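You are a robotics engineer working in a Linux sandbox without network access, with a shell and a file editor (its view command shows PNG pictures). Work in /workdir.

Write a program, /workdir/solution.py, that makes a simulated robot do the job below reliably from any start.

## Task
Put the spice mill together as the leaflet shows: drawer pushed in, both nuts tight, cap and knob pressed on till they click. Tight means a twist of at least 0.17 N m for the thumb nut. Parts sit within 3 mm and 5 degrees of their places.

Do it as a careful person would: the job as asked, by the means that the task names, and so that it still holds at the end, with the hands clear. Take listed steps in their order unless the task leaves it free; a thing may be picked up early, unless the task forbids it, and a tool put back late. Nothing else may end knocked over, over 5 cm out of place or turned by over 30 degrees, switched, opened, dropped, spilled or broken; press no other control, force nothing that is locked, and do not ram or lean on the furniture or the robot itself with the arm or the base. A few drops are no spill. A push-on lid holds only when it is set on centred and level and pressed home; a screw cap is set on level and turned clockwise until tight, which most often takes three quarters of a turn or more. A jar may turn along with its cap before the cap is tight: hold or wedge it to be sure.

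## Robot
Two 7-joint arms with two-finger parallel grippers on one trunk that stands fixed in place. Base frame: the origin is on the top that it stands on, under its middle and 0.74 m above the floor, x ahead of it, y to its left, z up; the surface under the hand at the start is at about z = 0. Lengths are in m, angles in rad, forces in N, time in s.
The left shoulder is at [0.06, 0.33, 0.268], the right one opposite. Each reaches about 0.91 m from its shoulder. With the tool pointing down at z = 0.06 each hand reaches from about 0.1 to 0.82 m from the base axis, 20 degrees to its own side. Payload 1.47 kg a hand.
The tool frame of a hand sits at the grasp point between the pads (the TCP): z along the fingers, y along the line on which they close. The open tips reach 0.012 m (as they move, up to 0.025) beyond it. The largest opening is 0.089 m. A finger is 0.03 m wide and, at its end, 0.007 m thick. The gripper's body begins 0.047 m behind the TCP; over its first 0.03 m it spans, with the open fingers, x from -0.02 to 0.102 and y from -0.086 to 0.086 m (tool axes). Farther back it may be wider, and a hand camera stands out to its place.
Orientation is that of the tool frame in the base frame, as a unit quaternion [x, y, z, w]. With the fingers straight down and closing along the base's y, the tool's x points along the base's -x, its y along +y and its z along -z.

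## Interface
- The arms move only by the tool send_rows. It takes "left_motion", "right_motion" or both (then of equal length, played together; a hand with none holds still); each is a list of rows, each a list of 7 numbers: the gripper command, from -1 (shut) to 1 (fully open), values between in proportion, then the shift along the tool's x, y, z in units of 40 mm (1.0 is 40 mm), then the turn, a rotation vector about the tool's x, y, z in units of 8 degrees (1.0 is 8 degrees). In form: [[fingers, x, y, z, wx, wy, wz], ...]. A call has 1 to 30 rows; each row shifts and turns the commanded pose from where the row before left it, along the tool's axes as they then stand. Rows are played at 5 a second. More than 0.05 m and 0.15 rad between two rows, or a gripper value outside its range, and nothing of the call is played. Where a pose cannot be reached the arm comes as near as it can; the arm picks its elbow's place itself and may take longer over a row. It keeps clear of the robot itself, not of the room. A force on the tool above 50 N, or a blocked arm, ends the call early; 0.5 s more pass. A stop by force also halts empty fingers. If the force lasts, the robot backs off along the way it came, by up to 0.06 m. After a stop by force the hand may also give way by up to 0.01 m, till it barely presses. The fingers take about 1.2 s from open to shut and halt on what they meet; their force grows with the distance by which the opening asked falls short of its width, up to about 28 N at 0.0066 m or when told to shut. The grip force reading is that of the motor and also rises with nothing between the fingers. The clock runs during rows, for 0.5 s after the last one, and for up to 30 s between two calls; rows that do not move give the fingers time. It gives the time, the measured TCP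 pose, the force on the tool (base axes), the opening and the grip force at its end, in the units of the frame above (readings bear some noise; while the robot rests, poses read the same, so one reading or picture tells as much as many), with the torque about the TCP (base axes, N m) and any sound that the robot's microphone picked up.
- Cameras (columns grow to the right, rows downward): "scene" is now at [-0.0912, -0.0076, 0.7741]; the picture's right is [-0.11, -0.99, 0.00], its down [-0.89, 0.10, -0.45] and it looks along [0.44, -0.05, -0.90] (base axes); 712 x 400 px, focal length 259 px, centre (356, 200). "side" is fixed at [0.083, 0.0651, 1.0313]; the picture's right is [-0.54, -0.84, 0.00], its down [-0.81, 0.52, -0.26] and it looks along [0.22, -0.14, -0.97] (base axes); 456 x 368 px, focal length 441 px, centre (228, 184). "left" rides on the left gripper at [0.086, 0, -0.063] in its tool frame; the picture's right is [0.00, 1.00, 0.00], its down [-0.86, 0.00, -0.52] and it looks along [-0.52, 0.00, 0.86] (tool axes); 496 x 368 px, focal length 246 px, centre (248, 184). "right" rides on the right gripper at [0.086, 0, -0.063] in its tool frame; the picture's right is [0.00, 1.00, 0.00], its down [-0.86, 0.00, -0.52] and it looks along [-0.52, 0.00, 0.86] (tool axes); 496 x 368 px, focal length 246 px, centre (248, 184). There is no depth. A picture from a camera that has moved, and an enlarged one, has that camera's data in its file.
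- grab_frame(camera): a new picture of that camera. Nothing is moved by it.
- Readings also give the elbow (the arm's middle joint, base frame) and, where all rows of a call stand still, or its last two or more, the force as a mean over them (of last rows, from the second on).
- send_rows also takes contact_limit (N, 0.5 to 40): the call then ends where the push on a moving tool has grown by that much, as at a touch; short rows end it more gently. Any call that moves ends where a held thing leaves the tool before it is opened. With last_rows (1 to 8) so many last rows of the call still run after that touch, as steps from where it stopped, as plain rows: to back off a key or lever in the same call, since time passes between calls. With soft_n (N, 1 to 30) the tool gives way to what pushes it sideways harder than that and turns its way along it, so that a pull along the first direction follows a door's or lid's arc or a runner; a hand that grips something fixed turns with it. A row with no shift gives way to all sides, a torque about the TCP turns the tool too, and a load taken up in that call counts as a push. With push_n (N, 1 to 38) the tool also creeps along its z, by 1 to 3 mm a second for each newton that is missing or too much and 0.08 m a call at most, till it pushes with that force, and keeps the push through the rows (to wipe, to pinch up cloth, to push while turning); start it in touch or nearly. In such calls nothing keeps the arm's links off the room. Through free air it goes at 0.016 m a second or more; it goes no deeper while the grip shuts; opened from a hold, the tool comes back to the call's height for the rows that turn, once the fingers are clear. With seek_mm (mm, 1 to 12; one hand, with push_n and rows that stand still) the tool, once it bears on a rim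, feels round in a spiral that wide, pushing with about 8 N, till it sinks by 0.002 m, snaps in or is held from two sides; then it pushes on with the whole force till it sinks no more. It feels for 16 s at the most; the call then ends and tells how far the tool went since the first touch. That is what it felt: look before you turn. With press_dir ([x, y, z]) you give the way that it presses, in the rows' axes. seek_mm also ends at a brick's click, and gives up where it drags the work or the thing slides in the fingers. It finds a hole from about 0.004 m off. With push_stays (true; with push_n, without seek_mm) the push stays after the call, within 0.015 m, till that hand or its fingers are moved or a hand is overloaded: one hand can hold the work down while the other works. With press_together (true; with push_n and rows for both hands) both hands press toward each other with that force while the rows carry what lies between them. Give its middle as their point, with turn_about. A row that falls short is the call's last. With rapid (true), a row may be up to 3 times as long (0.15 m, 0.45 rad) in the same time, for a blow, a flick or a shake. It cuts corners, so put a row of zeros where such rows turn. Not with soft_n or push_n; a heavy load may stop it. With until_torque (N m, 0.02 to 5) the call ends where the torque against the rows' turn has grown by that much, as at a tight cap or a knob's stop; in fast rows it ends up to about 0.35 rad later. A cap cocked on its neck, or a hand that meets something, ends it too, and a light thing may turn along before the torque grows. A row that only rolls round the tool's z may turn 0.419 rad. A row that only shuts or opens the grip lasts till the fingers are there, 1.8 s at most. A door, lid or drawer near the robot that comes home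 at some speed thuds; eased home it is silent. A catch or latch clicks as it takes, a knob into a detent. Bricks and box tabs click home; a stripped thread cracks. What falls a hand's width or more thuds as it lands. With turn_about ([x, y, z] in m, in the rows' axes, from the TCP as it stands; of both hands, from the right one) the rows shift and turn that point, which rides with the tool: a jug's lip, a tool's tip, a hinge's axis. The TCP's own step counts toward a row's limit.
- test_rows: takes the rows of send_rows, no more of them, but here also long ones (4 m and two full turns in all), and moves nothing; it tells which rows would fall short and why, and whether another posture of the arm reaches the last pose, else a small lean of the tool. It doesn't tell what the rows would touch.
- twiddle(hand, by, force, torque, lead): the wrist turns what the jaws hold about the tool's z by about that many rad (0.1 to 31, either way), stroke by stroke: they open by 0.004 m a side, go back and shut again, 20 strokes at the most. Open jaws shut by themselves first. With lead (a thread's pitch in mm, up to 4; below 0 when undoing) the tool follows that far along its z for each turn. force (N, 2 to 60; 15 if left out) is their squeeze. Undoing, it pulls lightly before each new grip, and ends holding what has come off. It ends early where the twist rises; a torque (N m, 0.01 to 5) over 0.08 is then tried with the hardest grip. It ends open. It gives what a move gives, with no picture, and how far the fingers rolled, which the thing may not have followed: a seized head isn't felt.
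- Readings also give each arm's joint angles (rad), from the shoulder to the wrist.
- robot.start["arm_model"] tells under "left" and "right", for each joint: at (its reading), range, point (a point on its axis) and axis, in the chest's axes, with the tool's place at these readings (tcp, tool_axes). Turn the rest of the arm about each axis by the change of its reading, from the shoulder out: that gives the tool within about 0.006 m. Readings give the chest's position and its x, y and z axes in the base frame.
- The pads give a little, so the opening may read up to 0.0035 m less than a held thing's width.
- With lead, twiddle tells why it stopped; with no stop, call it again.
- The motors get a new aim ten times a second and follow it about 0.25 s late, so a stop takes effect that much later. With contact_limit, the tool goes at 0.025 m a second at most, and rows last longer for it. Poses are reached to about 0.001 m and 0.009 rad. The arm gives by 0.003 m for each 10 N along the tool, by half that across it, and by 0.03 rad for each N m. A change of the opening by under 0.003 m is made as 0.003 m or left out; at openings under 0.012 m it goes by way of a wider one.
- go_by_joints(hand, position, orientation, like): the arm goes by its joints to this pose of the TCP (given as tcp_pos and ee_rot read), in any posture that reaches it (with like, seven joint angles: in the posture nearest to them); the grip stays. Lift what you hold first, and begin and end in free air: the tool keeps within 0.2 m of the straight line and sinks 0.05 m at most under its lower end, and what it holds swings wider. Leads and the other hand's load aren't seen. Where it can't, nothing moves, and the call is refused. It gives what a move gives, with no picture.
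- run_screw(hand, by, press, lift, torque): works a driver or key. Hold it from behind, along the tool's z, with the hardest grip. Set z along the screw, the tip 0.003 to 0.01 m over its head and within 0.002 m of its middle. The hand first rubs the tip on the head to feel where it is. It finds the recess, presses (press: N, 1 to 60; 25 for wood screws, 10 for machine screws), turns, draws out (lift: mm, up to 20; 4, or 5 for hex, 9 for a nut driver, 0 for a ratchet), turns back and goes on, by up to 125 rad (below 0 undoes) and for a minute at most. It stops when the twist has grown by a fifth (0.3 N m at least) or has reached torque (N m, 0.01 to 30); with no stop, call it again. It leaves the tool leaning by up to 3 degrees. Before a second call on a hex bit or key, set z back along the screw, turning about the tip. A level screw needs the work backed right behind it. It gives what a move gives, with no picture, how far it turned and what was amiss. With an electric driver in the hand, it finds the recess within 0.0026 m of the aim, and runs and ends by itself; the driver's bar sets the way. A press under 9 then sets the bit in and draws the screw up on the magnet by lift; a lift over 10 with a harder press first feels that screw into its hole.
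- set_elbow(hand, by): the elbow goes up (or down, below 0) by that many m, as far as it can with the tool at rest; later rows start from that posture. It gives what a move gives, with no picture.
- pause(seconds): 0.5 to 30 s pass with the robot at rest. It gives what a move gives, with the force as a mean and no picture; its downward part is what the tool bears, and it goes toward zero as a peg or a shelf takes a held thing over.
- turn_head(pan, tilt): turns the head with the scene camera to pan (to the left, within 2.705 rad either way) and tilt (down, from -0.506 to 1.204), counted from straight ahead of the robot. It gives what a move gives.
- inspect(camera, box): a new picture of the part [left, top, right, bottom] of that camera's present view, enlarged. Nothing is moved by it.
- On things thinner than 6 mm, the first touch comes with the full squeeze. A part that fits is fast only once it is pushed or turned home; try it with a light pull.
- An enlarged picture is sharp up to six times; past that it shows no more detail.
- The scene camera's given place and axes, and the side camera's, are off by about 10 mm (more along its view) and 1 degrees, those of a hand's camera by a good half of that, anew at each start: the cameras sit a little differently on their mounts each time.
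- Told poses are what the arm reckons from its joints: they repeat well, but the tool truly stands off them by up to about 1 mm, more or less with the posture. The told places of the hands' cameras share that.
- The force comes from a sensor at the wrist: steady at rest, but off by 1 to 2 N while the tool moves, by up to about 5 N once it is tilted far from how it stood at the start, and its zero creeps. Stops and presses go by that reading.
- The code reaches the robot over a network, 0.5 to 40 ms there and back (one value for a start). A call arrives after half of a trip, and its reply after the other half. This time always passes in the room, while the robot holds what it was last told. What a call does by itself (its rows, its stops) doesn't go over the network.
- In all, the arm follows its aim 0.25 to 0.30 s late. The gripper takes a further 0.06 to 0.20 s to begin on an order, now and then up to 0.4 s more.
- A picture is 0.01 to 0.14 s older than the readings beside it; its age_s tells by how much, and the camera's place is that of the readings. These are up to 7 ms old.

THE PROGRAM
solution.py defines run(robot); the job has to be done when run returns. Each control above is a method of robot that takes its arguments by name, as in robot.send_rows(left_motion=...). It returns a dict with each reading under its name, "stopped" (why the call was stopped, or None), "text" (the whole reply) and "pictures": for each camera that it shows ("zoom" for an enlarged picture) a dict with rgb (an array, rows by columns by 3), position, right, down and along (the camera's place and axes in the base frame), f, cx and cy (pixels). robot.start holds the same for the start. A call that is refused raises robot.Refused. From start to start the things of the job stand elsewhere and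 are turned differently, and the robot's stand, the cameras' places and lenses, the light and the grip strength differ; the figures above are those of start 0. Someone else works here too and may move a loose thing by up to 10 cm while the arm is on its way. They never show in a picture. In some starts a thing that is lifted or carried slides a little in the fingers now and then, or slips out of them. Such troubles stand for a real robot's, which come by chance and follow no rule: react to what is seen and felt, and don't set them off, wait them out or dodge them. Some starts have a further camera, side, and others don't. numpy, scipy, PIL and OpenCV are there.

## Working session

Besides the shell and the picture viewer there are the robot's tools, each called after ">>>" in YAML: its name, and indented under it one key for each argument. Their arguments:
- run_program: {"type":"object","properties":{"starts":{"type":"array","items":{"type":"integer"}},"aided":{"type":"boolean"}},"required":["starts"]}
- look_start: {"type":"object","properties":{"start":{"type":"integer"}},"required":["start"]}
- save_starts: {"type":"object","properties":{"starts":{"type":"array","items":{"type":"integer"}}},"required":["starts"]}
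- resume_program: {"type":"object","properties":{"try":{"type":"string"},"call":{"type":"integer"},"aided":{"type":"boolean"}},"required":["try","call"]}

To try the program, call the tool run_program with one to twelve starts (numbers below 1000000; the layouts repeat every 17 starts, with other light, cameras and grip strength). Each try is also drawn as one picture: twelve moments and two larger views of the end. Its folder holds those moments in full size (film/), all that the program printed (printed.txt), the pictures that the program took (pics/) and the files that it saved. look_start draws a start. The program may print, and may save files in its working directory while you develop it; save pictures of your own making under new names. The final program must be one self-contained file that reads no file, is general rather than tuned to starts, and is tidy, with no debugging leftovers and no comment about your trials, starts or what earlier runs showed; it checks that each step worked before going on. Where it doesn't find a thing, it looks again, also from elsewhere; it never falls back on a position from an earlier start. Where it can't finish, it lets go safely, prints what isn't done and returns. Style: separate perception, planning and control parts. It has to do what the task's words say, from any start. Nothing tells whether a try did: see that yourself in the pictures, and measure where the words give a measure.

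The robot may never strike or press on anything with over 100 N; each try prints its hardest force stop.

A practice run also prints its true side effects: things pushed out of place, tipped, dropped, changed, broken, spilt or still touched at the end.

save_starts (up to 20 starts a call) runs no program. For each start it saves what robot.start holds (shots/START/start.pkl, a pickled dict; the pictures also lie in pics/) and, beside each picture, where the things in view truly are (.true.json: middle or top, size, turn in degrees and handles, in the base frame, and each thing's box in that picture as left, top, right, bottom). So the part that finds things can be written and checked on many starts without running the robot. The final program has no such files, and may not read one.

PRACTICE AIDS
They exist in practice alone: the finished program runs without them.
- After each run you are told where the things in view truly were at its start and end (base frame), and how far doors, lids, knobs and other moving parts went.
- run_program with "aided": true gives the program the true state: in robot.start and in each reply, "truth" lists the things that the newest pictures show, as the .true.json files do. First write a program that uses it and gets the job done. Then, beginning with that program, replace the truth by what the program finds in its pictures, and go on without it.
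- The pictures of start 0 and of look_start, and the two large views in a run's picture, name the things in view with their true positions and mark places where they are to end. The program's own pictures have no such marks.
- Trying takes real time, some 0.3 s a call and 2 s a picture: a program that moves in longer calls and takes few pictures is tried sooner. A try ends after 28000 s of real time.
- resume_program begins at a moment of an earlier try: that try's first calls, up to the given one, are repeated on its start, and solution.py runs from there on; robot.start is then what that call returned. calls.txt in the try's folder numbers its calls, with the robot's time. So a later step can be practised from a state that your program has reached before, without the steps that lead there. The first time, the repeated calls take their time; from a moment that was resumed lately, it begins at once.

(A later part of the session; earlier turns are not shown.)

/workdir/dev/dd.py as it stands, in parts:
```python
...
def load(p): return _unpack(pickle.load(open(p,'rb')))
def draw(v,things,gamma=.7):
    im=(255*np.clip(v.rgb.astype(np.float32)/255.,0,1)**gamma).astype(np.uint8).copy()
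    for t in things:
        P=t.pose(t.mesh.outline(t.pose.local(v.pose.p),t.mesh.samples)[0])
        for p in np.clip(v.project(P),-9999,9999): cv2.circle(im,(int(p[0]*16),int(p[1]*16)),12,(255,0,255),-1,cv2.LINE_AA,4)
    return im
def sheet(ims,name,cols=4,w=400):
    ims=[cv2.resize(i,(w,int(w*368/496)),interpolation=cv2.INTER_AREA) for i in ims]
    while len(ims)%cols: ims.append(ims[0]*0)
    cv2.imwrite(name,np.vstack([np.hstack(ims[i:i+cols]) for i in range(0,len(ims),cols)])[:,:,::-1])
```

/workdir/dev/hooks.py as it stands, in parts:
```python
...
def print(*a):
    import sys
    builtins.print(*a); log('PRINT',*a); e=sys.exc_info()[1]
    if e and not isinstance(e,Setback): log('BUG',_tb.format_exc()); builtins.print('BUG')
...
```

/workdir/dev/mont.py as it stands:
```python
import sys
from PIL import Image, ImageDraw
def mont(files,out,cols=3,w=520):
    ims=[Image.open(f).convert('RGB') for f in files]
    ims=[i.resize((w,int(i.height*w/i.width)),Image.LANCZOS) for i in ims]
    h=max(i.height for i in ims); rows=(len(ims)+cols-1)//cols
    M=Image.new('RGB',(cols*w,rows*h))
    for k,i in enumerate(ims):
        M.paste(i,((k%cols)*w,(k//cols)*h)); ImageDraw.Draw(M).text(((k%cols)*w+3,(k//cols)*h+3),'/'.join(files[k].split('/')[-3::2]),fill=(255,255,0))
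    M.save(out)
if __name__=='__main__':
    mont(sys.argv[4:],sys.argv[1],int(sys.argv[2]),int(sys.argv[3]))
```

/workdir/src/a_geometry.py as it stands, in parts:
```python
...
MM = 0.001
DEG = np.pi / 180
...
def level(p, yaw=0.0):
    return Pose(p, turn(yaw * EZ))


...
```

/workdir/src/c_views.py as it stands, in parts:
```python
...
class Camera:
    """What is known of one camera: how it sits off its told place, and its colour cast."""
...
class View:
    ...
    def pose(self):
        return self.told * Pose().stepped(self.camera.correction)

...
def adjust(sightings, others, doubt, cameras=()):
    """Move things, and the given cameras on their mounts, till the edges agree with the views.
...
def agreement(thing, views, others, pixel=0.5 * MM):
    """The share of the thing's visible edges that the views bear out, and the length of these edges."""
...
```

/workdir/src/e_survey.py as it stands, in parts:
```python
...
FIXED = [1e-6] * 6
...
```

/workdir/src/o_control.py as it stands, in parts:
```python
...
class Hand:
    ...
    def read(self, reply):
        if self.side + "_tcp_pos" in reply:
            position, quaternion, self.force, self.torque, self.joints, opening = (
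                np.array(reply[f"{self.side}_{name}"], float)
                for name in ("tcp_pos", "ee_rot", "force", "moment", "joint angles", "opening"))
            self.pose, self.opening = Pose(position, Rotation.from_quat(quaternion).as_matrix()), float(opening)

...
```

```bash
cd /workdir; ls runs | tail -14; ls runs/054_start65 | head -40; ls runs/054_start65 | wc -l; cat dev/hooks.py | head -120; cat src/l_room.py | sed -n 1,92p
```

```text
053_start62
053_start66
054_start53
054_start57
054_start63
054_start64
054_start65
054_start67
054_start68
054_start71
054_start72
054_start75
054_start77
054_start78
calls.txt
d0094_part.pkl
d0108_part.pkl
d0151_load.pkl
d0174_mill.pkl
d0196_mill.pkl
d0218_mill.pkl
d0272_mill.pkl
d0294_mill.pkl
d0316_mill.pkl
d0371_mill.pkl
d0393_mill.pkl
d0407_part.pkl
d0424_load.pkl
d0426_mill.pkl
d0444_mill.pkl
d0457_part.pkl
d0473_load.pkl
d0475_mill.pkl
d0494_mill.pkl
d0505_part.pkl
d0523_load.pkl
d0525_mill.pkl
d0543_mill.pkl
d0558_part.pkl
d0621_part.pkl
d0638_load.pkl
d0640_mill.pkl
d0653_mill.pkl
d0701_mill.pkl
d0712_part.pkl
d0728_load.pkl
d0730_mill.pkl
d0743_mill.pkl
d0798_mill.pkl
d0813_part.pkl
d0830_load.pkl
d0832_mill.pkl
d0868_mill.pkl
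d0874_mill.pkl
334
import builtins, pickle, time as _time, os as _os, traceback as _tb
_log=open("log.txt","w"); _S={'t':0,'n':0,'truth':{},'job':None,'k':0}
np.set_printoptions(precision=1,suppress=True,linewidth=200); cv2.setNumThreads(1)
def log(*a): builtins.print(f"[{_S['n']} {_S['t']:.0f}]",*a,file=_log,flush=True)
def print(*a):
    import sys
    builtins.print(*a); log('PRINT',*a); e=sys.exc_info()[1]
    if e and not isinstance(e,Setback): log('BUG',_tb.format_exc()); builtins.print('BUG')
_K={'mill drawer':DRAWER,'cone spindle':SPINDLE,'burr ring':RING,'mill hopper':HOPPER,'thumb nut':NUT,'setting wheel':WHEEL,'mill crank':CRANK,'spindle cap':CAP,'crank knob':KNOB,'spice mill case':CASE,'spice mill board':CUTTING_BOARD,'spice mill leaflet':LEAFLET}
def _err(th):
    c=[t for t in _S['truth'].get(th.kind.name,[])]
    if not c: return ''
    t=min(c,key=lambda t:norm(th.middle-t['centre']))
    return f"E{(th.middle-t['centre'])*1000}"+(f" tilt {th.pose.tilt/DEG:.1f}/{t['tilt']}" if th.pose.tilt>.004 or t['tilt'] else '')+(f" yaw {t['yaw']}" if th.kind is SPINDLE else '' if th.kind.is_round else f" dyaw {wrap(th.pose.yaw-t['yaw']*DEG,np.pi if th.kind in(HOPPER,CUTTING_BOARD) else 2*np.pi)/DEG:.1f}")
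def _draw(v,things,name):
    im=(255*np.clip(v.rgb.astype(np.float32)/255.,0,1)**.7).astype(np.uint8).copy()
    for t in things:
        P=t.pose(t.mesh.outline(t.pose.local(v.pose.p),t.mesh.samples)[0])
        if len(P): 
            for p in np.clip(v.project(P[v.meets(P,[o for o in things if o is not t])[0]>-.0015]),-9999,9999): cv2.circle(im,(int(p[0]*16),int(p[1]*16)),12,(255,0,255),-1,cv2.LINE_AA,4)
    _S['k']+=1; cv2.imwrite(f"v{_S['n']:04d}_{_S['k']%10}_{name.replace(' ','')}.jpg",im[:,:,::-1])
def _wrap(owner,name,after):
    f=owner[name] if isinstance(owner,dict) else getattr(owner,name)
    def g(*a,**k):
        t0=_time.process_time(); r=f(*a,**k); after(r,_time.process_time()-t0,*a,**k); return r
    owner.__setitem__(name,g) if isinstance(owner,dict) else setattr(owner,name,g)
def _call(r,dt,rig,control,**k):
    _S['n']+=1; _S['t']=r.get('time',_S['t']); new={}
    for t in r.get('truth') or []:
        if t['name'] in _K: new.setdefault(_K[t['name']].name,[]).append(t)
    _S['truth'].update(new)
    if _S.get('verbose') and control=='send_rows':
        h=rig.hands['left' if 'left_motion' in k else 'right']; log('      rows',len(k[h.side+'_motion']),h.pose.p*1000,'F',h.force,'M',np.round(h.torque,2).tolist(),f'q7 {h.joints[6]:.2f}')
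    if control=='test_rows' and 'fall short' in r['text']: log('  TEST',len(*k.values()),r['text'][:300].replace('\n',' '))
    if r.get('heard'): log('  HEARD',r['heard'])
    if r.get('stopped') and 'force on the tool changed' not in r['stopped']: log('  STOP',r['stopped'][:150])
_wrap(Rig,'call',_call)
G=globals(); TRIES=int(CONFIG.get('tries',TRIES))
def _dump(name,*obj): pickle.dump(_pack(obj),open(f"d{_S['n']:04d}_{name}.pkl",'wb'))
def _pack(o):
    if isinstance(o,Kind): return ('K',o.name)
    if isinstance(o,Pose): return ('P',o.p,o.R)
    if isinstance(o,Thing): return ('T',o.kind.name if o.kind and o.kind.name in _KN else (o.mesh.points,o.mesh.faces,o.mesh.materials),o.pose.p,o.pose.R)
    if isinstance(o,View): return ('V',vars(o.camera).copy(),_pack(o.told),o.focal,o.centre,cv2.imencode('.png',o.rgb)[1],_pack(o.body[:1]))
    if isinstance(o,(list,tuple)): return ['L']+[_pack(x) for x in o]
    return o
_KN={k.name:k for k in [*_K.values(),REST]}
def _unpack(o):
    if isinstance(o,list): return [_unpack(x) for x in o[1:]]
    if isinstance(o,tuple):
        if o[0]=='K': return _KN[o[1]]
        if o[0]=='P': return Pose(*o[1:])
        if o[0]=='T': return Thing.of(_KN[o[1]],Pose(*o[2:])) if isinstance(o[1],str) else Thing(Mesh(o[1]),Pose(*o[2:]))
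        if o[0]=='V': c=Camera(0,0); vars(c).update(o[1]); return View(c,_unpack(o[2]),o[3],o[4],cv2.imdecode(o[5],1),_unpack(o[6]))
    return o
def _show(tag,th,views,others,r,dt,extra=''):
    log(f'  {tag} {th.kind.name} {r:.2f} at {th.middle*1000}',_err(th),extra,f'{dt:.1f}s')
    for v in views: _draw(v,[th],tag+th.kind.name)
_wrap(G,'calibrate_on_fingers',lambda r,dt,cam,s:(log(f'  fingers {r:.2f}',cam.correction*1000,f'{dt:.1f}s'),[_draw(v,[f],'fingers') for f,v in s]))
_rp=refit_part
def refit_part(th,views,others):
    t0=_time.process_time(); _dump('part',th,views,others); r=_rp(th,views,others); _show('examine',th,views,others,r,_time.process_time()-t0,f'merit {merit(th,views,others):.0f}'); return r
_rl=refit_load
def refit_load(th,tool,view,others):
    t0=_time.process_time(); _dump('load',th,tool,view,others); b=tool.inverse()*th.pose; m=b(th.mesh.middle); r=_rl(th,tool,view,others); a=tool.inverse()*th.pose
    _show('load',th,[view],others,r,_time.process_time()-t0,f'moved {(a(th.mesh.middle)-m)*1000} {b.step_to(a)[3:]/DEG}'); return r
_rm=refit_mill
def refit_mill(m,views,others):
    t0=_time.process_time(); _dump('mill',m,views,others); b=m.pose; r=_rm(m,views,others); e=_err(Thing.of(CASE,m.pose))
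    log(f'  mill {r:.2f} moved',b.step_to(m.pose)[[0,1,5]]*[1000,1000,1/DEG],e,f'{_time.process_time()-t0:.1f}s')
    for v in views: _draw(v,[m],'mill')
    return r
_wrap(G,'find_part',lambda r,dt,kind,views,others,*a:log('  find',kind.name,*((f'{agreement(r,views,others)[0]:.2f} at',r.middle*1000,_err(r)) if r else ['NONE']),f'{dt:.1f}s'))
_wrap(Hand,'look',lambda r,dt,*a:_S.setdefault('views',[]).append(r) or _S['views'].__delitem__(slice(0,-2)))
_wrap(G,'unevenness',lambda r,dt,v,f:log(f'    uneven {r:.3f} frontal {unit(v.pose.p-f.p)@f.R[:,2]:.2f}'))
_cf=Lookout.confirm
def _confirm(self,hand,th):
    m=th.middle
    try: _cf(self,hand,th)
    finally: v=_S['views'][-1:]; a=agreement(th,v,self.scene.things); _show('confirm',th,v,[],a[0],0,f'len {a[1]*1000:.0f} moved {(th.middle-m)*1000}')
Lookout.confirm=_confirm
def _im(r,dt,self,*parts):
    for th in parts: log(f'  inspect {th.kind.name} {r:.2f} case-frame',self.scene.case.pose.local(th.pose.p)*1000,_err(th))
    for v in _S['views']: _draw(v,parts,'inspect')
_wrap(Lookout,'inspect_mill',_im)
def _st(s): return f"{s.side[0]} t{180-s.tool.tilt/DEG:.0f} az{s.tool.yaw/DEG:.0f} o{(s.opening or 0)*1000:.0f} {s.tool.p*1000}"+(f' roll{s.roll:.1f}' if hasattr(s,'roll') else '')
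def _tr(tag): return lambda r,dt,self,th,*a:log(' ',tag,th.kind.name,f'w{r.grasp.width*1000:.0f} take({_st(r.take)}) leave({_st(r.leave)}) c{r.cost:.1f}' if r else None,f'{dt:.1f}s')
_wrap(Planner,'at_a_pinch',lambda r,dt,self,plan:log('  plan',f'{"mount" if r.mounts else "shift"} w{r.grasp.width*1000 if r.grasp else 0:.0f} take({_st(r.take)}) leave({_st(r.leave)}) c{r.cost:.1f}' if r else None,f'{dt:.1f}s'))
for _n in('screwing','pinching','gripping','turning_case'): _wrap(Planner,_n,(lambda n:lambda r,dt,*a,**k:log(' ',n,r and _st(r),f'{dt:.1f}s'))(_n))
def _go(r,dt,self,hand,stance):
    if not r: log('  NOROUTE',hand.side,np.round(hand.joints,2).tolist(),'->',np.round(stance.joints,2).tolist(),_st(stance)); _dump('route',hand.side,hand.joints,stance.joints,stance.start,self.scene.things[3:],hand.load)
    elif np.abs(hand.joints-stance.joints).max()>float(CONFIG.get('drift',.3)): log('  DRIFT',np.round(hand.joints,2).tolist(),'wanted',np.round(stance.joints,2).tolist(),_st(stance))
_wrap(Mover,'go',_go)
_fe=Hand.feel
def _feel(self,target,*a,**k):
    f0=self.force; r=_fe(self,target,*a,**k)
    if r or norm(self.pose.p-target.p)>.001: log('    feel',a,'touch' if r else 'free','off',(self.pose.p-target.p)*1000,'dF',self.force-f0)
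    return r
Hand.feel=_feel
_wrap(Hand,'set_opening',lambda r,dt,h,o:o==0 and log(f'    shut {h.opening*1000:.1f}',*[t['yaw'] for t in _S['truth'].get('spindle',[]) if h.opening<.011]))
_wrap(Hand,'roll',lambda r,dt,h,a,*x,**k:(k or x) and log(f'    roll {a:.2f} Mz {h.torque[2]:.3f} F',h.force,f'z {h.pose.p[2]*1000:.1f} q7 {h.joints[6]:.2f}',*[t['yaw'] for t in _S['truth'].get('thumb nut',[]) if norm((t['centre']-h.pose.p)[:2])<.01]))
_at=Job.attempt
def _attempt(self,name,*a):
    if _S.get('skip'):
        if name!=_S['skip']: return True
        _S['skip']=None
    sc=self.scene; log('STEP',name,f'cpu {_time.process_time():.0f}')
    pickle.dump(dict(name=name,n=_S['n'],start={k:v for k,v in _S['start'].items() if k!='truth'},scene=_pack([sc.fixed[3:],sc.mill,sc.loose]),head=vars(self.rig.head),sounds=self.rig.sounds,busy=self.planner.busy,hands={s:(vars(h.camera),_pack(h.aim),h.asked) for s,h in self.rig.hands.items()}),open(f"state{_S['n']:04d}.pkl",'wb'))
    _S['verbose']='verbose' in CONFIG and any(v in name for v in CONFIG['verbose'].split(','))
    if name==CONFIG.get('stop'): raise SystemExit
    r=_at(self,name,*a)
    if name.startswith('look') and r:
        for t in sc.fixed[3:]+sc.mill: log('  ',t.kind.name,t.pose.p*1000,_err(t))
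    return r
Job.attempt=_attempt
def run(robot):
    start=robot.start; st=None
    if start['time']>0:
        st=pickle.load(open(CONFIG['resume'],'rb'))
        class Proxy:
# ======================================================================================
# Planning: room for the hand and the arm
# ======================================================================================
class Boxes:
    """A hand as boxes in the tool's frame: six for the fingers, then its body, and last what it holds."""

    def __init__(self, opening, load=None):
        half, tip = opening / 2 / MM, tip_reach(opening) / MM
        body = [((-16, 16), (s * half, s * (half + 24)), (-47, tip - 40)) for s in (-1, 1)]
        body += [((-20, 20), (-50 - 0.82 * half, 50 + 0.82 * half), (-110, -47)), ((-37, 37), (-50, 50), (-170, -70)),
                 ((20, 102), (-28, 28), (-100, -47)), ((-55, -20), (-35, 35), (-125, -85))]
        if load is not None:
            body.append(np.c_[load.cloud.min(0), load.cloud.max(0)] / MM)
        self.ranges = np.sort(np.array(finger_boxes(opening) + body, float)) * MM
        middles, halves = self.ranges.mean(2), np.ptp(self.ranges, axis=2) / 2
        self.corners = middles[:, None] + CUBE * halves[:, None]
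        self.middles, self.halves = (a.T[..., None].astype(np.float32) for a in (middles, halves))
        self.needs = np.where(np.arange(len(middles)) < 6, 1 * MM, 3 * MM).astype(np.float32)[:, None]
        low, high = self.corners.min((0, 1))[:, None], self.corners.max((0, 1))[:, None]
        self.middle, self.half = ((low + high) / 2).astype(np.float32), ((high - low) / 2 + 3 * MM).astype(np.float32)

    def gaps(self, tool, points, enough):
        """Which of the points may be nearer to the boxes than enough, and how far they are beyond what is needed."""
        points = (tool.R.T @ points.T - (tool.p @ tool.R)[:, None]).astype(np.float32)
        near = np.flatnonzero(np.logical_and.reduce(abs(points - self.middle) < self.half + enough))
        gaps = abs(points.take(near, 1)[:, None] - self.middles) - self.halves
        return near, (np.maximum(np.maximum(gaps[0], gaps[1]), gaps[2]) - self.needs).min(0)

    def gap(self, tool, points, enough=8 * MM):
        return float(self.gaps(tool, points, enough)[1].min(initial=enough))

    def body(self, tool):
        """A thing that stands for the gripper's body."""
        return Thing(Mesh(*(block(*box / MM, ROBOT) for box in self.ranges[6:12])), tool)


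@functools.lru_cache(256)
def empty_hand(opening):
    return Boxes(opening)


@functools.cache
def board_rim():
    """Points along the upper edge of the board."""
    corners = CUTTING_BOARD.mesh.corners[[1, 3, 7, 5, 1]]
    return np.vstack([np.linspace(a, b, int(norm(b - a) / (4 * MM))) for a, b in zip(corners, corners[1:])])


def shunned(chain, other):
    """What the robot keeps an arm out of: the pedestals, its own shoulder and, more widely, that of the other arm."""
    ball = [(120 * np.sin(angle).round(6), -120 * np.cos(angle)) for angle in np.linspace(0, np.pi, 11)]
    foot = Mesh(cylinder(83, 0, 23, ROBOT), cylinder(66, 0, 140, ROBOT, (19, 0, 0)))
    return [*(Thing(foot, Pose(arm.points[0] * [1, 1, 0])) for arm in (chain, other)),
            Thing(Mesh(cylinder(72, -80, 75, ROBOT)), Pose(chain.points[0])),
            Thing(Mesh(lathe(ball, ROBOT, sides=16)), Pose(other.points[0] * [0.55, 0.9, 0.98]))]


class Room:
    """The things that a hand must keep clear of, as points sorted into cells."""
    CELL = 16 * MM
    BOUNDS = np.array([0.72, 0.66])  # how far ahead and aside the arms may go: walls may stand round the table

    def __init__(self, things):
        self.boards = [thing for thing in things if thing.kind is CUTTING_BOARD]
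        self.points = np.vstack([thing.pose(board_rim()) if thing in self.boards else thing.cloud for thing in things])
        self.tree, self.out_of_reach = cKDTree(self.points), set()
        cells = np.floor(self.points / self.CELL).astype(int)
        _, firsts, self.cell_of = np.unique(cells @ [1, 1000, 1000000], return_index=True, return_inverse=True)
        self.cells = (cells[firsts] + 0.5) * self.CELL

    def for_hand(self, tool, boxes, enough=8 * MM):
        """The room that the hand has to spare; below zero it collides. The tips may go close to the ground."""
        corners = tool(boxes.corners)
        heights = (corners[..., 2] - ground(corners, self.boards)).min(1)
        if heights[:6].min() < 0.6 * MM or heights[6:].min() < 4 * MM or (abs(corners[..., :2]) > self.BOUNDS).any():
            return -1.0
        near, gaps = boxes.gaps(tool, self.cells, enough + 0.87 * self.CELL)
        close = np.zeros(len(self.cells), bool)
        close[near[gaps < enough + 0.87 * self.CELL]] = True
        return min(heights[6:].min() - 4 * MM, boxes.gap(tool, self.points.compress(close[self.cell_of], 0), enough))

    def for_arm(self, chain, joints):
        """The room that the links from the elbow on have to spare."""
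        balls = np.vstack([np.linspace(np.r_[start, radius], np.r_[end, radius], 6)
                           for start, end, radius in chain.limbs(joints)[3:]])
        gaps = np.minimum(self.tree.query(balls[:, :3], distance_upper_bound=0.1)[0], balls[:, 2] - BOARD_TOP)
        return (np.minimum(gaps, (self.BOUNDS - abs(balls[:, :2])).min(1)) - balls[:, 3]).min() - 5 * MM


def swept_gap(sweep, points):
    """The least gap between the points and a sweep, which is a list of tool poses with their boxes."""
    return min((boxes.gap(tool, points) for tool, boxes in sweep), default=np.inf)
```

```bash
cd /workdir; cat > /tmp/c65.py <<'E'
exec(open('/workdir/dev/dd.py').read())
import sys
run=sys.argv[1]
fs=sorted(glob.glob(f'runs/{run}/d*_mill.pkl'))[:int(sys.argv[2])]
cams={}
for f in fs:
    m,views,others=load(f)
    for v in views:
        key=tuple(np.round(v.camera.correction*1000,1))
        cams.setdefault(key,[]).append((f,m,v,others))
for key,l in cams.items():
    print(key,len(l),np.sqrt(np.diag(l[0][2].camera.covariance))*1000)
    for f,m,v,others in l[:20]:
        print('   ',f[-15:],m.pose.p*1000,round(m.pose.yaw/DEG,1),'eye',v.pose.p*1000,'agr %.2f %.2f'%agreement(m,[v],others))
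E
python3 /tmp/c65.py 054_start65 24; grep -n "case" runs/054_start65/printed.txt | head; ls runs/054_start65 | grep -E "fingers|state" 
```

```text
(np.float64(0.1), np.float64(1.7), np.float64(8.8), np.float64(-3.5), np.float64(-2.6), np.float64(11.8)) 17 [0.1 0.1 0.1 0.8 0.8 1.1]
    /d0174_mill.pkl [380.2  20.   12. ] -90.1 eye [197.8 -27.5 203. ] agr 0.73 1.33
    /d0426_mill.pkl [378.8  19.1  12. ] -90.0 eye [435.6 -37.6 276.2] agr 0.24 0.95
    /d0444_mill.pkl [380.1  19.8  12. ] -90.0 eye [492.7  18.9 259.4] agr 0.82 1.38
    /d0475_mill.pkl [379.7  19.5  12. ] -90.1 eye [330.4 -66.6 270.1] agr 0.79 0.77
    /d0494_mill.pkl [380.1  19.7  12. ] -90.0 eye [445.6  18.9 257.6] agr 0.80 1.14
    /d0494_mill.pkl [380.1  19.7  12. ] -90.0 eye [275.7  61.3 230.4] agr 0.77 1.42
    /d0525_mill.pkl [380.   19.8  12. ] -90.1 eye [459.8 -26.7 317.7] agr 0.79 1.12
    /d0543_mill.pkl [380.2  19.9  12. ] -90.0 eye [520.   77.7 306.7] agr 0.84 1.42
    /d0543_mill.pkl [380.2  19.9  12. ] -90.0 eye [239.6  78.3 306.6] agr 0.75 1.47
    /d0640_mill.pkl [380.1  19.8  12. ] -90.0 eye [340.  163.3 241.9] agr 0.86 1.39
    /d0653_mill.pkl [380.   19.9  12. ] -90.0 eye [340.5 163.  244.5] agr 0.78 1.50
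    /d0701_mill.pkl [380.   19.8  12. ] -90.0 eye [459.8  13.8 248.7] agr 0.74 1.45
    /d0701_mill.pkl [380.   19.8  12. ] -90.0 eye [337.  198.3 248.6] agr 0.75 1.77
    /d0730_mill.pkl [380.1  20.   12. ] -90.1 eye [437.    1.9 241.7] agr 0.79 1.32
    /d0743_mill.pkl [380.   19.9  12. ] -90.0 eye [437.2   2.2 244. ] agr 0.73 1.55
    /d0798_mill.pkl [380.1  19.6  12. ] -89.9 eye [ 459.7 -134.7  248. ] agr 0.81 2.32
    /d0798_mill.pkl [380.1  19.6  12. ] -89.9 eye [336.9  48.9 248.8] agr 0.73 1.08
(np.float64(-2.1), np.float64(2.9), np.float64(-5.3), np.float64(8.1), np.float64(-7.3), np.float64(7.4)) 21 [0.1 0.1 0.1 0.9 0.8 1.1]
    /d0174_mill.pkl [380.2  20.   12. ] -90.1 eye [312.9 155.5 214.9] agr 0.30 1.29
    /d0196_mill.pkl [380.9  19.9  12. ] -90.1 eye [224.3  18.2 213. ] agr 0.38 1.31
    /d0196_mill.pkl [380.9  19.9  12. ] -90.1 eye [483.3  73.8 213.4] agr 0.41 1.48
    /d0218_mill.pkl [378.6  19.5  12. ] -90.0 eye [225.6  17.9 213.4] agr 0.36 1.32
    /d0218_mill.pkl [378.6  19.5  12. ] -90.0 eye [454.8 116.5 213. ] agr 0.56 1.59
    /d0272_mill.pkl [378.7  19.   12. ] -89.7 eye [223.9  17.  215.1] agr 0.33 1.31
    /d0272_mill.pkl [378.7  19.   12. ] -89.7 eye [483.7  72.6 214.5] agr 0.72 1.43
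    /d0294_mill.pkl [378.8  19.2  12. ] -90.0 eye [234.9  67.8 214.6] agr 0.32 1.33
    /d0294_mill.pkl [378.8  19.2  12. ] -90.0 eye [484.6  72.8 214. ] agr 0.78 1.42
    /d0316_mill.pkl [378.9  19.4  12. ] -90.0 eye [225.4  17.3 214. ] agr 0.33 1.35
    /d0316_mill.pkl [378.9  19.4  12. ] -90.0 eye [485.2  72.5 213.4] agr 0.79 1.42
    /d0371_mill.pkl [378.8  19.4  12. ] -90.0 eye [225.6  18.1 214.2] agr 0.28 1.30
    /d0371_mill.pkl [378.8  19.4  12. ] -90.0 eye [454.4 116.2 213.8] agr 0.63 1.58
    /d0393_mill.pkl [378.9  18.8  12. ] -89.8 eye [220.5  16.8 214.5] agr 0.33 1.24
    /d0393_mill.pkl [378.9  18.8  12. ] -89.8 eye [479.   72.3 214.1] agr 0.70 1.46
    /d0444_mill.pkl [380.1  19.8  12. ] -90.0 eye [293.7 103.8 271.3] agr 0.41 1.46
    /d0832_mill.pkl [380.3  19.9  12. ] -90.0 eye [356.6 102.2 314.4] agr 0.34 1.89
    /d0868_mill.pkl [382.3  17.8  12. ] -90.1 eye [466.5 105.1 301.9] agr 0.40 2.47
    /d0868_mill.pkl [382.3  17.8  12. ] -90.1 eye [ 384.1 -103.3  301.7] agr 0.50 1.86
    /d0874_mill.pkl [382.6  18.4  12. ] -90.1 eye [381.  104.  308.1] agr 0.51 1.92
state0000.pkl
state0079.pkl
state0393.pkl
state0444.pkl
state0494.pkl
state0543.pkl
state0701.pkl
state0798.pkl
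state0868.pkl
state0927.pkl
state1865.pkl
v0043_1_fingers.jpg
v0043_2_fingers.jpg
v0055_3_fingers.jpg
v0055_4_fingers.jpg
```

```bash
cd /workdir; for r in runs/05[34]_start*; do echo $r $(grep -E "fingers [0-9]" $r/log.txt | sed 's/.*fingers//; s/ [0-9.]*s$//' | tr -s ' ' | tr '\n' '|'); done; sed -n 1,120p src/o_control.py
```

```text
runs/053_start51 0.78 [-3.9 -1.3 6.4 3.4 -7.6 -2.8]| 0.76 [ 0.7 -5.7 2.3 7.4 -0.3 2.9]|
runs/053_start52 0.75 [ 4. 2.4 -1.4 -0.9 -3.1 1.5]| 0.74 [ 1.4 2. -0.2 1.4 0.8 -2.2]|
runs/053_start53
runs/053_start54 0.71 [ 3. -2.2 -5.4 2.4 -4.6 -2.3]| 0.68 [ 2.6 -1.6 -5.6 5.3 -5.4 -1.4]| 0.73 [ 2.5 -2.1 -5.5 3.2 -2. -1.9]| 0.79 [ 2.5 -2.3 -0.5 3.6 8.8 -6. ]|
runs/053_start55 0.87 [-0.2 -6.4 10. 3.3 -9.5 -1.6]| 0.73 [-5.8 -0.5 -1.4 3.7 -0.4 -9.1]|
runs/053_start56 0.73 [ 1.5 -1.4 -3.1 1.2 0.2 5.1]| 0.79 [-4.8 5.3 12.4 -3.6 8.4 3.2]|
runs/053_start58 0.77 [ 5.2 -2.1 -10.1 3.5 -2.2 8.6]| 0.74 [ 2.4 -1.7 -11.2 1.9 1.3 3. ]|
runs/053_start59 0.80 [ 2.9 2.4 -3.4 0.6 1.6 -1.3]| 0.74 [ -0.1 -1. -16.7 4.2 -3.8 -0.4]|
runs/053_start60 0.77 [-0.1 -2.4 0.7 3.6 0.7 10.2]| 0.77 [-0.6 -1. -1.5 6.7 4. 2.9]|
runs/053_start61 0.79 [ 2.4 -3.2 0.3 1.2 6.6 -1. ]| 0.77 [-1.8 2.4 1.6 6.3 -7.1 7.5]|
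runs/053_start62 0.77 [ 2.9 -2. 1.7 3.5 1.9 -14.3]| 0.74 [-0.4 6.2 -2.9 -1.3 -8. 6.1]|
runs/053_start66 0.72 [ 2.8 -3. -13. 3. -4.9 -3.3]| 0.81 [-3.4 -0.4 8.4 4.6 -2.2 -6.6]|
runs/054_start53 0.76 [ 4. -1.5 4.9 4.7 -6. 3.9]| 0.75 [ 0. 2.7 3.1 1.9 -0.5 6.5]|
runs/054_start57 0.76 [ 3.1 -2. 2.4 -0.3 3.9 1.5]| 0.80 [-0.9 -2.7 7. 3.9 -1. -0.7]|
runs/054_start63 0.75 [3.2 1.8 0.2 3.2 4.2 1.4]| 0.81 [ 3.5 -4. 3.7 5.4 -3.4 -9.2]|
runs/054_start64 0.71 [-0.2 5.1 4.8 5.3 2.2 4.3]| 0.73 [0.1 5.1 4.7 5.6 0.1 6. ]| 0.73 [ -1.2 0.9 -13. 1.1 1.9 -6.2]|
runs/054_start65 0.80 [-2.2 2.6 -5.2 5.6 -7. 7.1]| 0.75 [ 0. 2. 8.7 -0.2 -2.3 11.2]|
runs/054_start67 0.86 [-5.7 -5.8 5.2 8.6 -1.7 -8.2]| 0.74 [ -2.8 3.3 9.5 9.8 -0.2 -14.8]|
runs/054_start68 0.74 [-4.2 7.6 2.7 2.1 4.9 -2. ]| 0.76 [-6.7 -0.9 3.2 4.5 -2.6 -6.7]|
runs/054_start71 0.75 [-2.8 -0.4 -0.1 3.4 -1.8 14.1]| 0.76 [ 3. -0.4 -12.7 3.2 -8.2 -0.2]|
runs/054_start72 0.69 [ -0.1 3.6 -10.7 2.3 -5.3 2.6]| 0.71 [ -0.2 3.8 -10.6 5.5 -3.8 2.9]| 0.71 [ -0.6 3.7 -10.3 2.3 -1.5 2.6]| 0.80 [ -6.9 1.9 11.5 3.4 -14.7 2. ]|
runs/054_start75 0.73 [ 4.4 4.7 5. 0.4 9.1 -8.1]| 0.74 [ 2.3 2.1 -2. 0.7 3.1 7.7]|
runs/054_start77 0.89 [-5.4 -4.7 18.6 -1.5 4.8 -0.7]| 0.76 [ 1.3 -1.2 -1.2 3.7 -1.7 6. ]|
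runs/054_start78 0.76 [-2.5 0.7 4.7 0.8 0.4 -2.2]| 0.73 [-2.8 -3. -9.8 -0.4 5. -1.5]|
# ======================================================================================
# Control: the robot's hands and head
# ======================================================================================
class Setback(Exception):
    """Something went wrong that a new try may mend."""


class NoWay(Setback):
    """An arm cannot get to where it is wanted."""


class Missing(Setback):
    """A part is nowhere to be seen."""


def plain(values):
    return [float(value) for value in values]


class Hand:
    """One arm. Its aim is the commanded pose of the tool; its load is a thing in the tool's frame."""

    def __init__(self, rig, side, chain, start):
        self.rig, self.side, self.chain, self.camera = rig, side, chain, Camera(0.005, 0.01)
        self.read(start)
        self.aim, self.asked, self.load, self.width = self.pose, WIDEST, None, 0.0
        self.stance = self.source = None
        self.lens = View.of(self.camera, [[start["pictures"][side]]], [])
        self.mount = self.pose.inverse() * self.lens.told

    def read(self, reply):
        if self.side + "_tcp_pos" in reply:
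            position, quaternion, self.force, self.torque, self.joints, opening = (
                np.array(reply[f"{self.side}_{name}"], float)
                for name in ("tcp_pos", "ee_rot", "force", "moment", "joint angles", "opening"))
            self.pose, self.opening = Pose(position, Rotation.from_quat(quaternion).as_matrix()), float(opening)

    @property
    def held(self):
        return Thing.of(self.load.kind, self.pose * self.load.pose)

    @property
    def grasp(self):
        return Grasp(self.load.pose.inverse(), self.width)

    @property
    def twist(self):
        return self.chain.twist(self.joints)

    def holds(self, width):
        """Whether the shut fingers stand as they would on something of this width."""
        return max(width - 5 * MM, 0.6 * MM) < self.opening < width + 3.5 * MM

    def finish(self, reply, goal):
        """Take note of how a move ended; returns why it was stopped, if it was."""
        stopped, off = reply["stopped"], self.pose.step_to(goal)
        fell_short = not stopped and (norm(off[:3]) > (8 + 0.6 * norm(self.force)) * MM or norm(off[3:]) > 0.12)
        self.aim = self.pose if stopped or fell_short else goal
        if self.load and self.opening < max(0.6 * self.width - 3 * MM, 0.6 * MM):
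            lost, self.load = self.load, None
            raise Setback(f"the {lost.kind.name} slipped out of the fingers")
        if fell_short:
            raise Setback("the arm fell short")
        return stopped

    def motion(self, poses):
        """The rows that lead from the aim through the poses."""
        return {self.side + "_motion": [
            plain([2 * self.asked / WIDEST - 1, *a.local(b.p) / 0.04, *turn_vector(a.R.T @ b.R) / (8 * DEG)])
            for a, b in zip([self.aim, *poses], poses)]}

    def can_follow(self, poses):
        return "fall short" not in self.rig.call("test_rows", **self.motion(poses))["text"]

    def play(self, poses, **options):
        """Send the tool through the poses, one row each."""
        for first in range(0, len(poses), 30):
            some = poses[first:first + 30]
            if stopped := self.finish(self.rig.call("send_rows", **self.motion(some), **options), some[-1]):
                return stopped
        return None

    def line(self, goal, step, angle=0.12):
        way = self.aim.step_to(goal)
        count = int(max(norm(way[:3]) / step, norm(way[3:]) / angle)) + 1
        return [self.aim.stepped(way * (k + 1) / count) for k in range(count)]

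    def along(self, curve, step=42 * MM, angle=0.135):
        """Poses in even steps along a curve that is given as many poses."""
        curve = [self.aim, *curve]
        ways = [a.step_to(b) for a, b in zip(curve, curve[1:])]
        run = np.cumsum([0] + [max(norm(way[:3]) / step, norm(way[3:]) / angle, 1e-6) for way in ways])
        marks = np.interp(np.linspace(0, run[-1], int(run[-1]) + 2)[1:-1], run, np.arange(len(run)))
        return [curve[int(mark)].stepped(ways[int(mark)] * (mark % 1)) for mark in marks] + curve[-1:]

    def goal_for(self, target):
        """The aim that brings the tool to the target, should it stand clearly off its aim now."""
        off = self.pose.step_to(self.aim)
        return target.stepped(off * np.repeat([norm(off[:3]) > 2 * MM, norm(off[3:]) > 0.02], 3))

    def follow(self, poses):
        if stopped := self.play(poses):
            raise Setback(stopped)

    def move(self, target, step=25 * MM):
        self.follow(self.line(self.goal_for(target), step))

    def nudge(self, by, step=25 * MM):
        self.follow(self.line(self.aim.shifted(by), step))

    def feel(self, target, limit=3.0, step=2 * MM):
        """Go toward the target till something is touched; tells whether it was."""
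        return bool(self.play(self.line(self.goal_for(target), step), contact_limit=limit))

    def creep(self, target, step):
        """Go to the target, where nothing should be touched on the way."""
        if self.feel(target, 4, step) and norm(self.pose.p - target.p) > 4 * MM:
            raise Setback("the hand met something on its way")

    def roll(self, angle, step=0.4, **options):
```

```bash
cd /workdir; cat > /tmp/c65b.py <<'E'
exec(open('/workdir/dev/dd.py').read())
import sys
run=sys.argv[1]
fs=sorted(glob.glob(f'runs/{run}/d*_mill.pkl'))[:24]
L=[]
for f in fs:
    m,views,others=load(f)
    for v in views:
        if abs(v.camera.correction[2]*1000+5.3)<.2: L.append((f,m,v,others))
truth=level(np.array([.380,.020,.0125]),-np.pi/2)
ims=[]
cam=Camera(.005,.01); cam.correction=L[0][2].camera.correction.copy(); cam.expected=cam.correction.copy()
S=[]
for f,m,v,others in L:
    v.camera=cam; m.pose=truth
    S.append((m,[v],FIXED,0.3*MM))
ims=[draw(S[k][1][0],[S[k][0]]) for k in (1,2,17)]
print('before',[round(agreement(m,vs,L[0][3])[0],2) for m,vs,*_ in S])
adjust(S,L[0][3],6*MM,[cam])
print(cam.correction*1000,np.sqrt(np.diag(cam.covariance))*1000)
print('after',[round(agreement(m,vs,L[0][3])[0],2) for m,vs,*_ in S])
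ims+=[draw(S[k][1][0],[S[k][0]]) for k in (1,2,17)]
sheet(ims,'/tmp/s.png',3,600)
print(L[0][2].focal,L[0][2].rgb.shape)
E
python3 /tmp/c65b.py 054_start65; python3 dev/mont.py /tmp/m.png 2 700 runs/054_start65/v0043_*fingers.jpg;  sed -n 120,197p src/o_control.py
```

```text
before [np.float64(0.28), np.float64(0.31), np.float64(0.38), np.float64(0.31), np.float64(0.54), np.float64(0.29), np.float64(0.45), np.float64(0.3), np.float64(0.42), np.float64(0.32), np.float64(0.44), np.float64(0.25), np.float64(0.57), np.float64(0.35), np.float64(0.37), np.float64(0.39), np.float64(0.33), np.float64(0.69), np.float64(0.38), np.float64(0.29), np.float64(0.47)]
[-2.   2.1 -5.5 10.6 -9.4  6. ] [0.1 0.1 0.1 0.4 0.5 0.3]
after [np.float64(0.48), np.float64(0.41), np.float64(0.82), np.float64(0.41), np.float64(0.82), np.float64(0.41), np.float64(0.76), np.float64(0.38), np.float64(0.79), np.float64(0.38), np.float64(0.8), np.float64(0.37), np.float64(0.8), np.float64(0.4), np.float64(0.82), np.float64(0.58), np.float64(0.52), np.float64(0.65), np.float64(0.39), np.float64(0.45), np.float64(0.56)]
323.2 (368, 496, 3)
    def roll(self, angle, step=0.4, **options):
        """Turn the tool about its own axis."""
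        count = int(abs(angle) / step) + 1
        return self.play([self.aim * level((0, 0, 0), angle * (k + 1) / count) for k in range(count)], **options)

    def swing(self, target, joints):
        reply = self.rig.call("go_by_joints", hand=self.side, position=plain(target.p),
                              orientation=plain(Rotation.from_matrix(target.R).as_quat()), like=plain(joints))
        if stopped := self.finish(reply, target):
            raise Setback(stopped)

    def anchor(self, joints):
        """Raise the elbow if it has sunk below that of the given joints, and tell the robot the aim afresh."""
        if self.chain.elbow(self.joints)[2] < self.chain.elbow(joints)[2] - 8 * MM:
            self.rig.call("set_elbow", hand=self.side, by=0.2)
        with contextlib.suppress(Setback):
            self.swing(self.aim, self.joints)

    def set_opening(self, opening):
        if opening != self.asked:
            self.asked, self.load = min(opening, WIDEST), None
            self.play([self.aim] * (3 if opening == 0 else 1))

    def look(self, points, margin):
        """An enlarged view of what lies about the points."""
        self.rig.call("pause", seconds=0.5)
        self.lens.told = self.pose * self.mount
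        pixels = self.lens.project((np.reshape(points, (-1, 1, 3)) + CUBE * margin * 0.7).reshape(-1, 3))
        size = np.array(self.lens.rgb.shape[1::-1])
        low, high = np.clip(pixels.min(0), 0, size), np.clip(pixels.max(0), 0, size)
        extent = size * np.clip(((high - low) / size).max(), 1 / 6, 1)
        corner = np.clip((low + high - extent) / 2, 0, size - extent)
        return self.rig.view(self.side, corner, extent)


class Rig:
    """The robot as a whole, and the sounds that it has heard."""

    def __init__(self, robot):
        start = robot.start
        chest = Pose(start["chest position"], orthonormal(np.array(start["chest axes"]).T))
        self.robot, self.sounds, self.head = robot, "", Camera(0.01, 0.017)
        self.hands = {side: Hand(self, side, Chain(start["arm_model"][side], chest), start) for side in SIDES}
        self.sizes = {name: np.array(picture["rgb"].shape[1::-1]) for name, picture in start["pictures"].items()}

    def call(self, control, **arguments):
        try:
            reply = getattr(self.robot, control)(**arguments)
        except self.robot.Refused as refusal:
            raise Setback(str(refusal)) from None
        for hand in self.hands.values():
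            hand.read(reply)
        self.sounds += str(reply.get("heard") or "")
        return reply

    def view(self, name, corner, extent, columns=1, rows=1):
        """What a camera sees, from enlarged pictures of the given extent that are laid side by side."""
        corner, extent = np.rint(corner).astype(int), np.floor(extent).astype(int)

        def tile(*place):
            box = np.clip(corner + extent * np.add(place, [[0], [1]]), 0, self.sizes[name])
            return self.call("inspect", camera=name, box=box.ravel().tolist())["pictures"]["zoom"]

        tiles, body = [[tile(column, row) for column in range(columns)] for row in range(rows)], []
        for side, hand in self.hands.items():
            body += [Thing(finger_mesh(hand.opening), hand.pose), *hand.chain.body(hand.joints)[:5]]
            if side != name:
                body += [empty_hand(hand.opening).body(hand.pose), *hand.chain.body(hand.joints)[5:]]
        return View.of(self.hands[name].camera if name in self.hands else self.head, tiles, body)

    def head_view(self, tilt):
        self.call("turn_head", pan=0.0, tilt=tilt)
        size = self.sizes["scene"]
        return self.view("scene", size * [1 / 8, 1 / 4], size / 4, 3, 2)

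    def wide_view(self, side):
        self.call("pause", seconds=0.5)
        return self.view(side, (0, 0), self.sizes[side] / 2, 2, 2)
```

View /tmp/s.png

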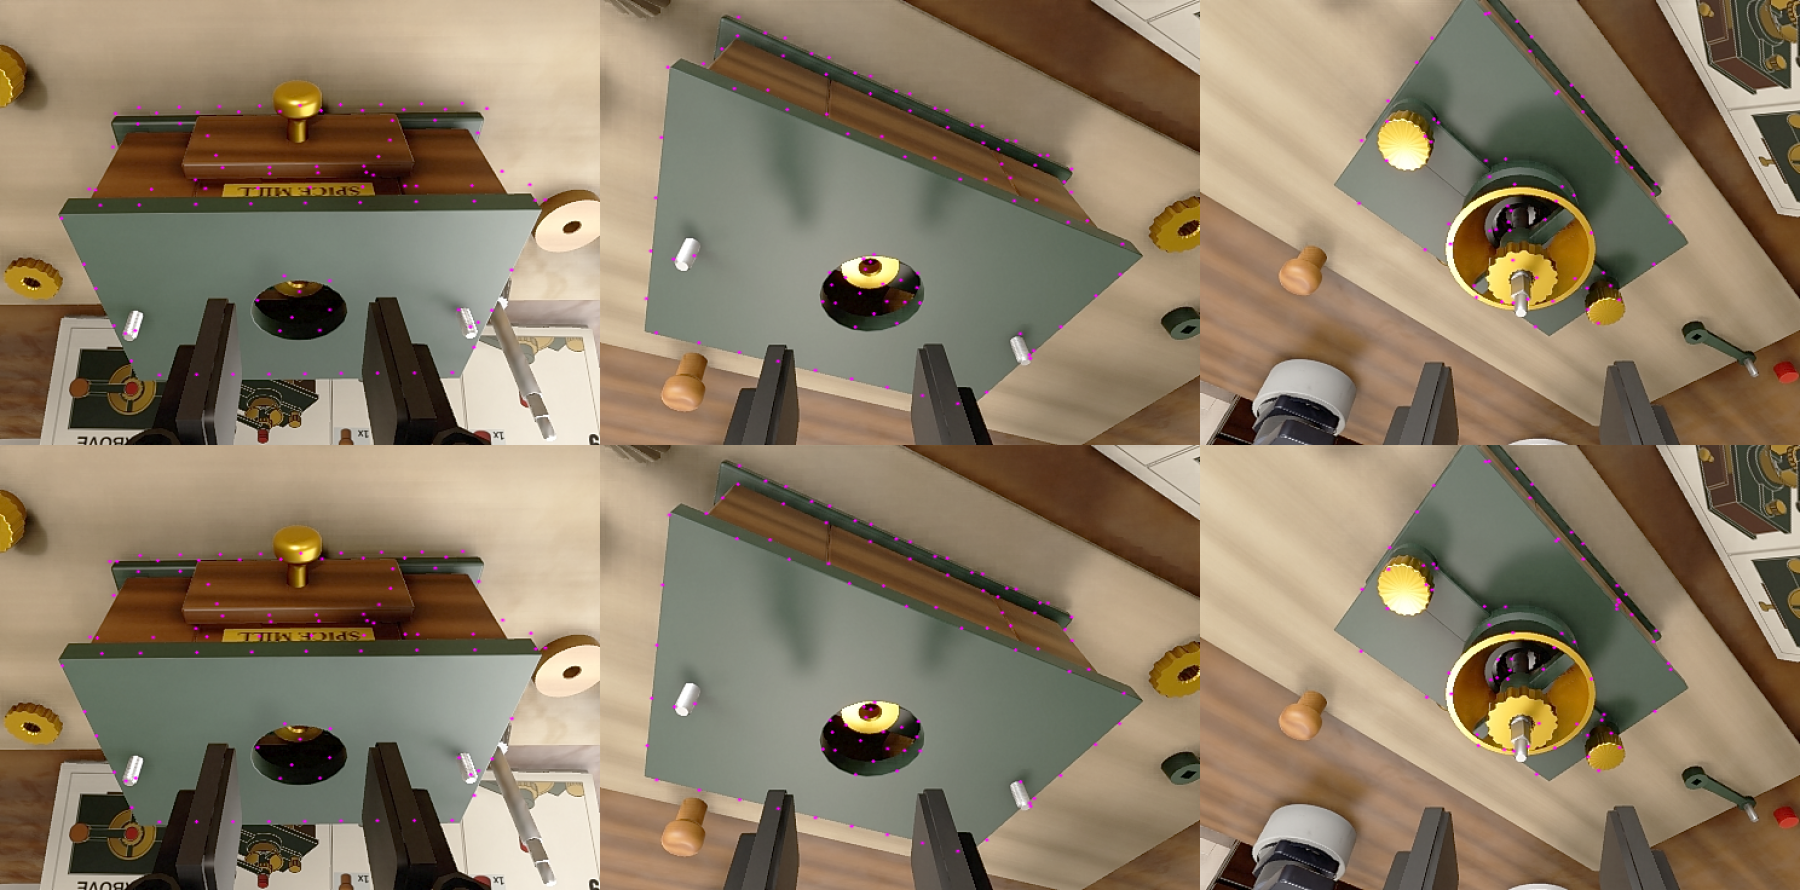

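```bash
cd /workdir; cat > /tmp/c65c.py <<'E'
exec(open('/workdir/dev/dd.py').read())
import sys
run=sys.argv[1]
fs=sorted(glob.glob(f'runs/{run}/d*_mill.pkl'))[:24]
L=[]
for f in fs:
    m,views,others=load(f)
    for v in views:
        if abs(v.camera.correction[2]*1000+5.3)<.2: L.append((f,m,v,others))
L=[L[k] for k in (0,1,2,4,15,16,17,18,19)]
truth=level(np.array([.380,.020,.0125]),-np.pi/2)
c0=L[0][2].camera.correction.copy()
rng=np.random.default_rng(0)
for k in range(14):
    cam=Camera(.005,.01); cam.correction=c0+rng.normal(size=6)*[.001,.001,.001,.01,.01,.005]*(k>0); cam.expected=c0.copy()
    S=[]
    for f,m,v,others in L:
        v.camera=cam; m.pose=truth
        S.append((m,[v],FIXED,0.3*MM))
    adjust(S,L[0][3],4*MM,[cam])
    print(cam.correction*1000,*['%.2f'%agreement(m,vs,L[0][3])[0] for m,vs,*_ in S])
E
python3 /tmp/c65c.py 054_start65
```

```text
[ -2.4   2.1  -5.5  11.6 -10.    5.8] 0.64 0.39 0.72 0.79 0.60 0.67 0.73 0.45 0.61
[-2.8  4.  -6.5 -4.6 -7.3 11.7] 0.26 0.33 0.33 0.33 0.27 0.36 0.36 0.41 0.45
[-5.6  4.2 -4.6 11.7 -2.7 10.2] 0.41 0.34 0.39 0.44 0.38 0.49 0.45 0.39 0.52
[ -2.5   1.3  -6.    9.5 -11.2   4.7] 0.87 0.38 0.58 0.69 0.71 0.73 0.67 0.48 0.68
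[-3.   4.2 -4.2 13.1 -7.2 16.2] 0.39 0.35 0.48 0.40 0.37 0.40 0.64 0.36 0.40
[ -2.6   1.3  -6.    9.5 -10.5   4.6] 0.86 0.38 0.59 0.70 0.69 0.71 0.68 0.46 0.67
[-3.   0.7 -6.2  7.6 -9.5  5.2] 0.87 0.37 0.52 0.69 0.76 0.73 0.64 0.47 0.76
[-2.   6.4 -6.1 17.2 10.2 24.9] 0.28 0.36 0.37 0.40 0.37 0.34 0.45 0.33 0.25
[-3.1  6.1 -3.6  8.3  5.4 14.7] 0.23 0.34 0.22 0.33 0.34 0.35 0.63 0.51 0.33
[-4.9  1.1 -5.9  8.8 -2.7  7.9] 0.78 0.39 0.56 0.65 0.68 0.71 0.67 0.44 0.76
[ -2.1   2.2  -5.3  11.6 -10.1   6. ] 0.57 0.38 0.73 0.82 0.58 0.58 0.74 0.39 0.52
[  0.2   1.7  -4.9 -22.1 -11.9  12.6] 0.21 0.34 0.27 0.32 0.27 0.24 0.40 0.41 0.34
[ -1.    3.7  -1.9   6.3 -15.7   7. ] 0.42 0.32 0.32 0.38 0.31 0.39 0.47 0.43 0.42
[  0.7   3.8  -5.5  -2.9 -26.6  -7.5] 0.35 0.35 0.37 0.30 0.33 0.50 0.47 0.37 0.45
```

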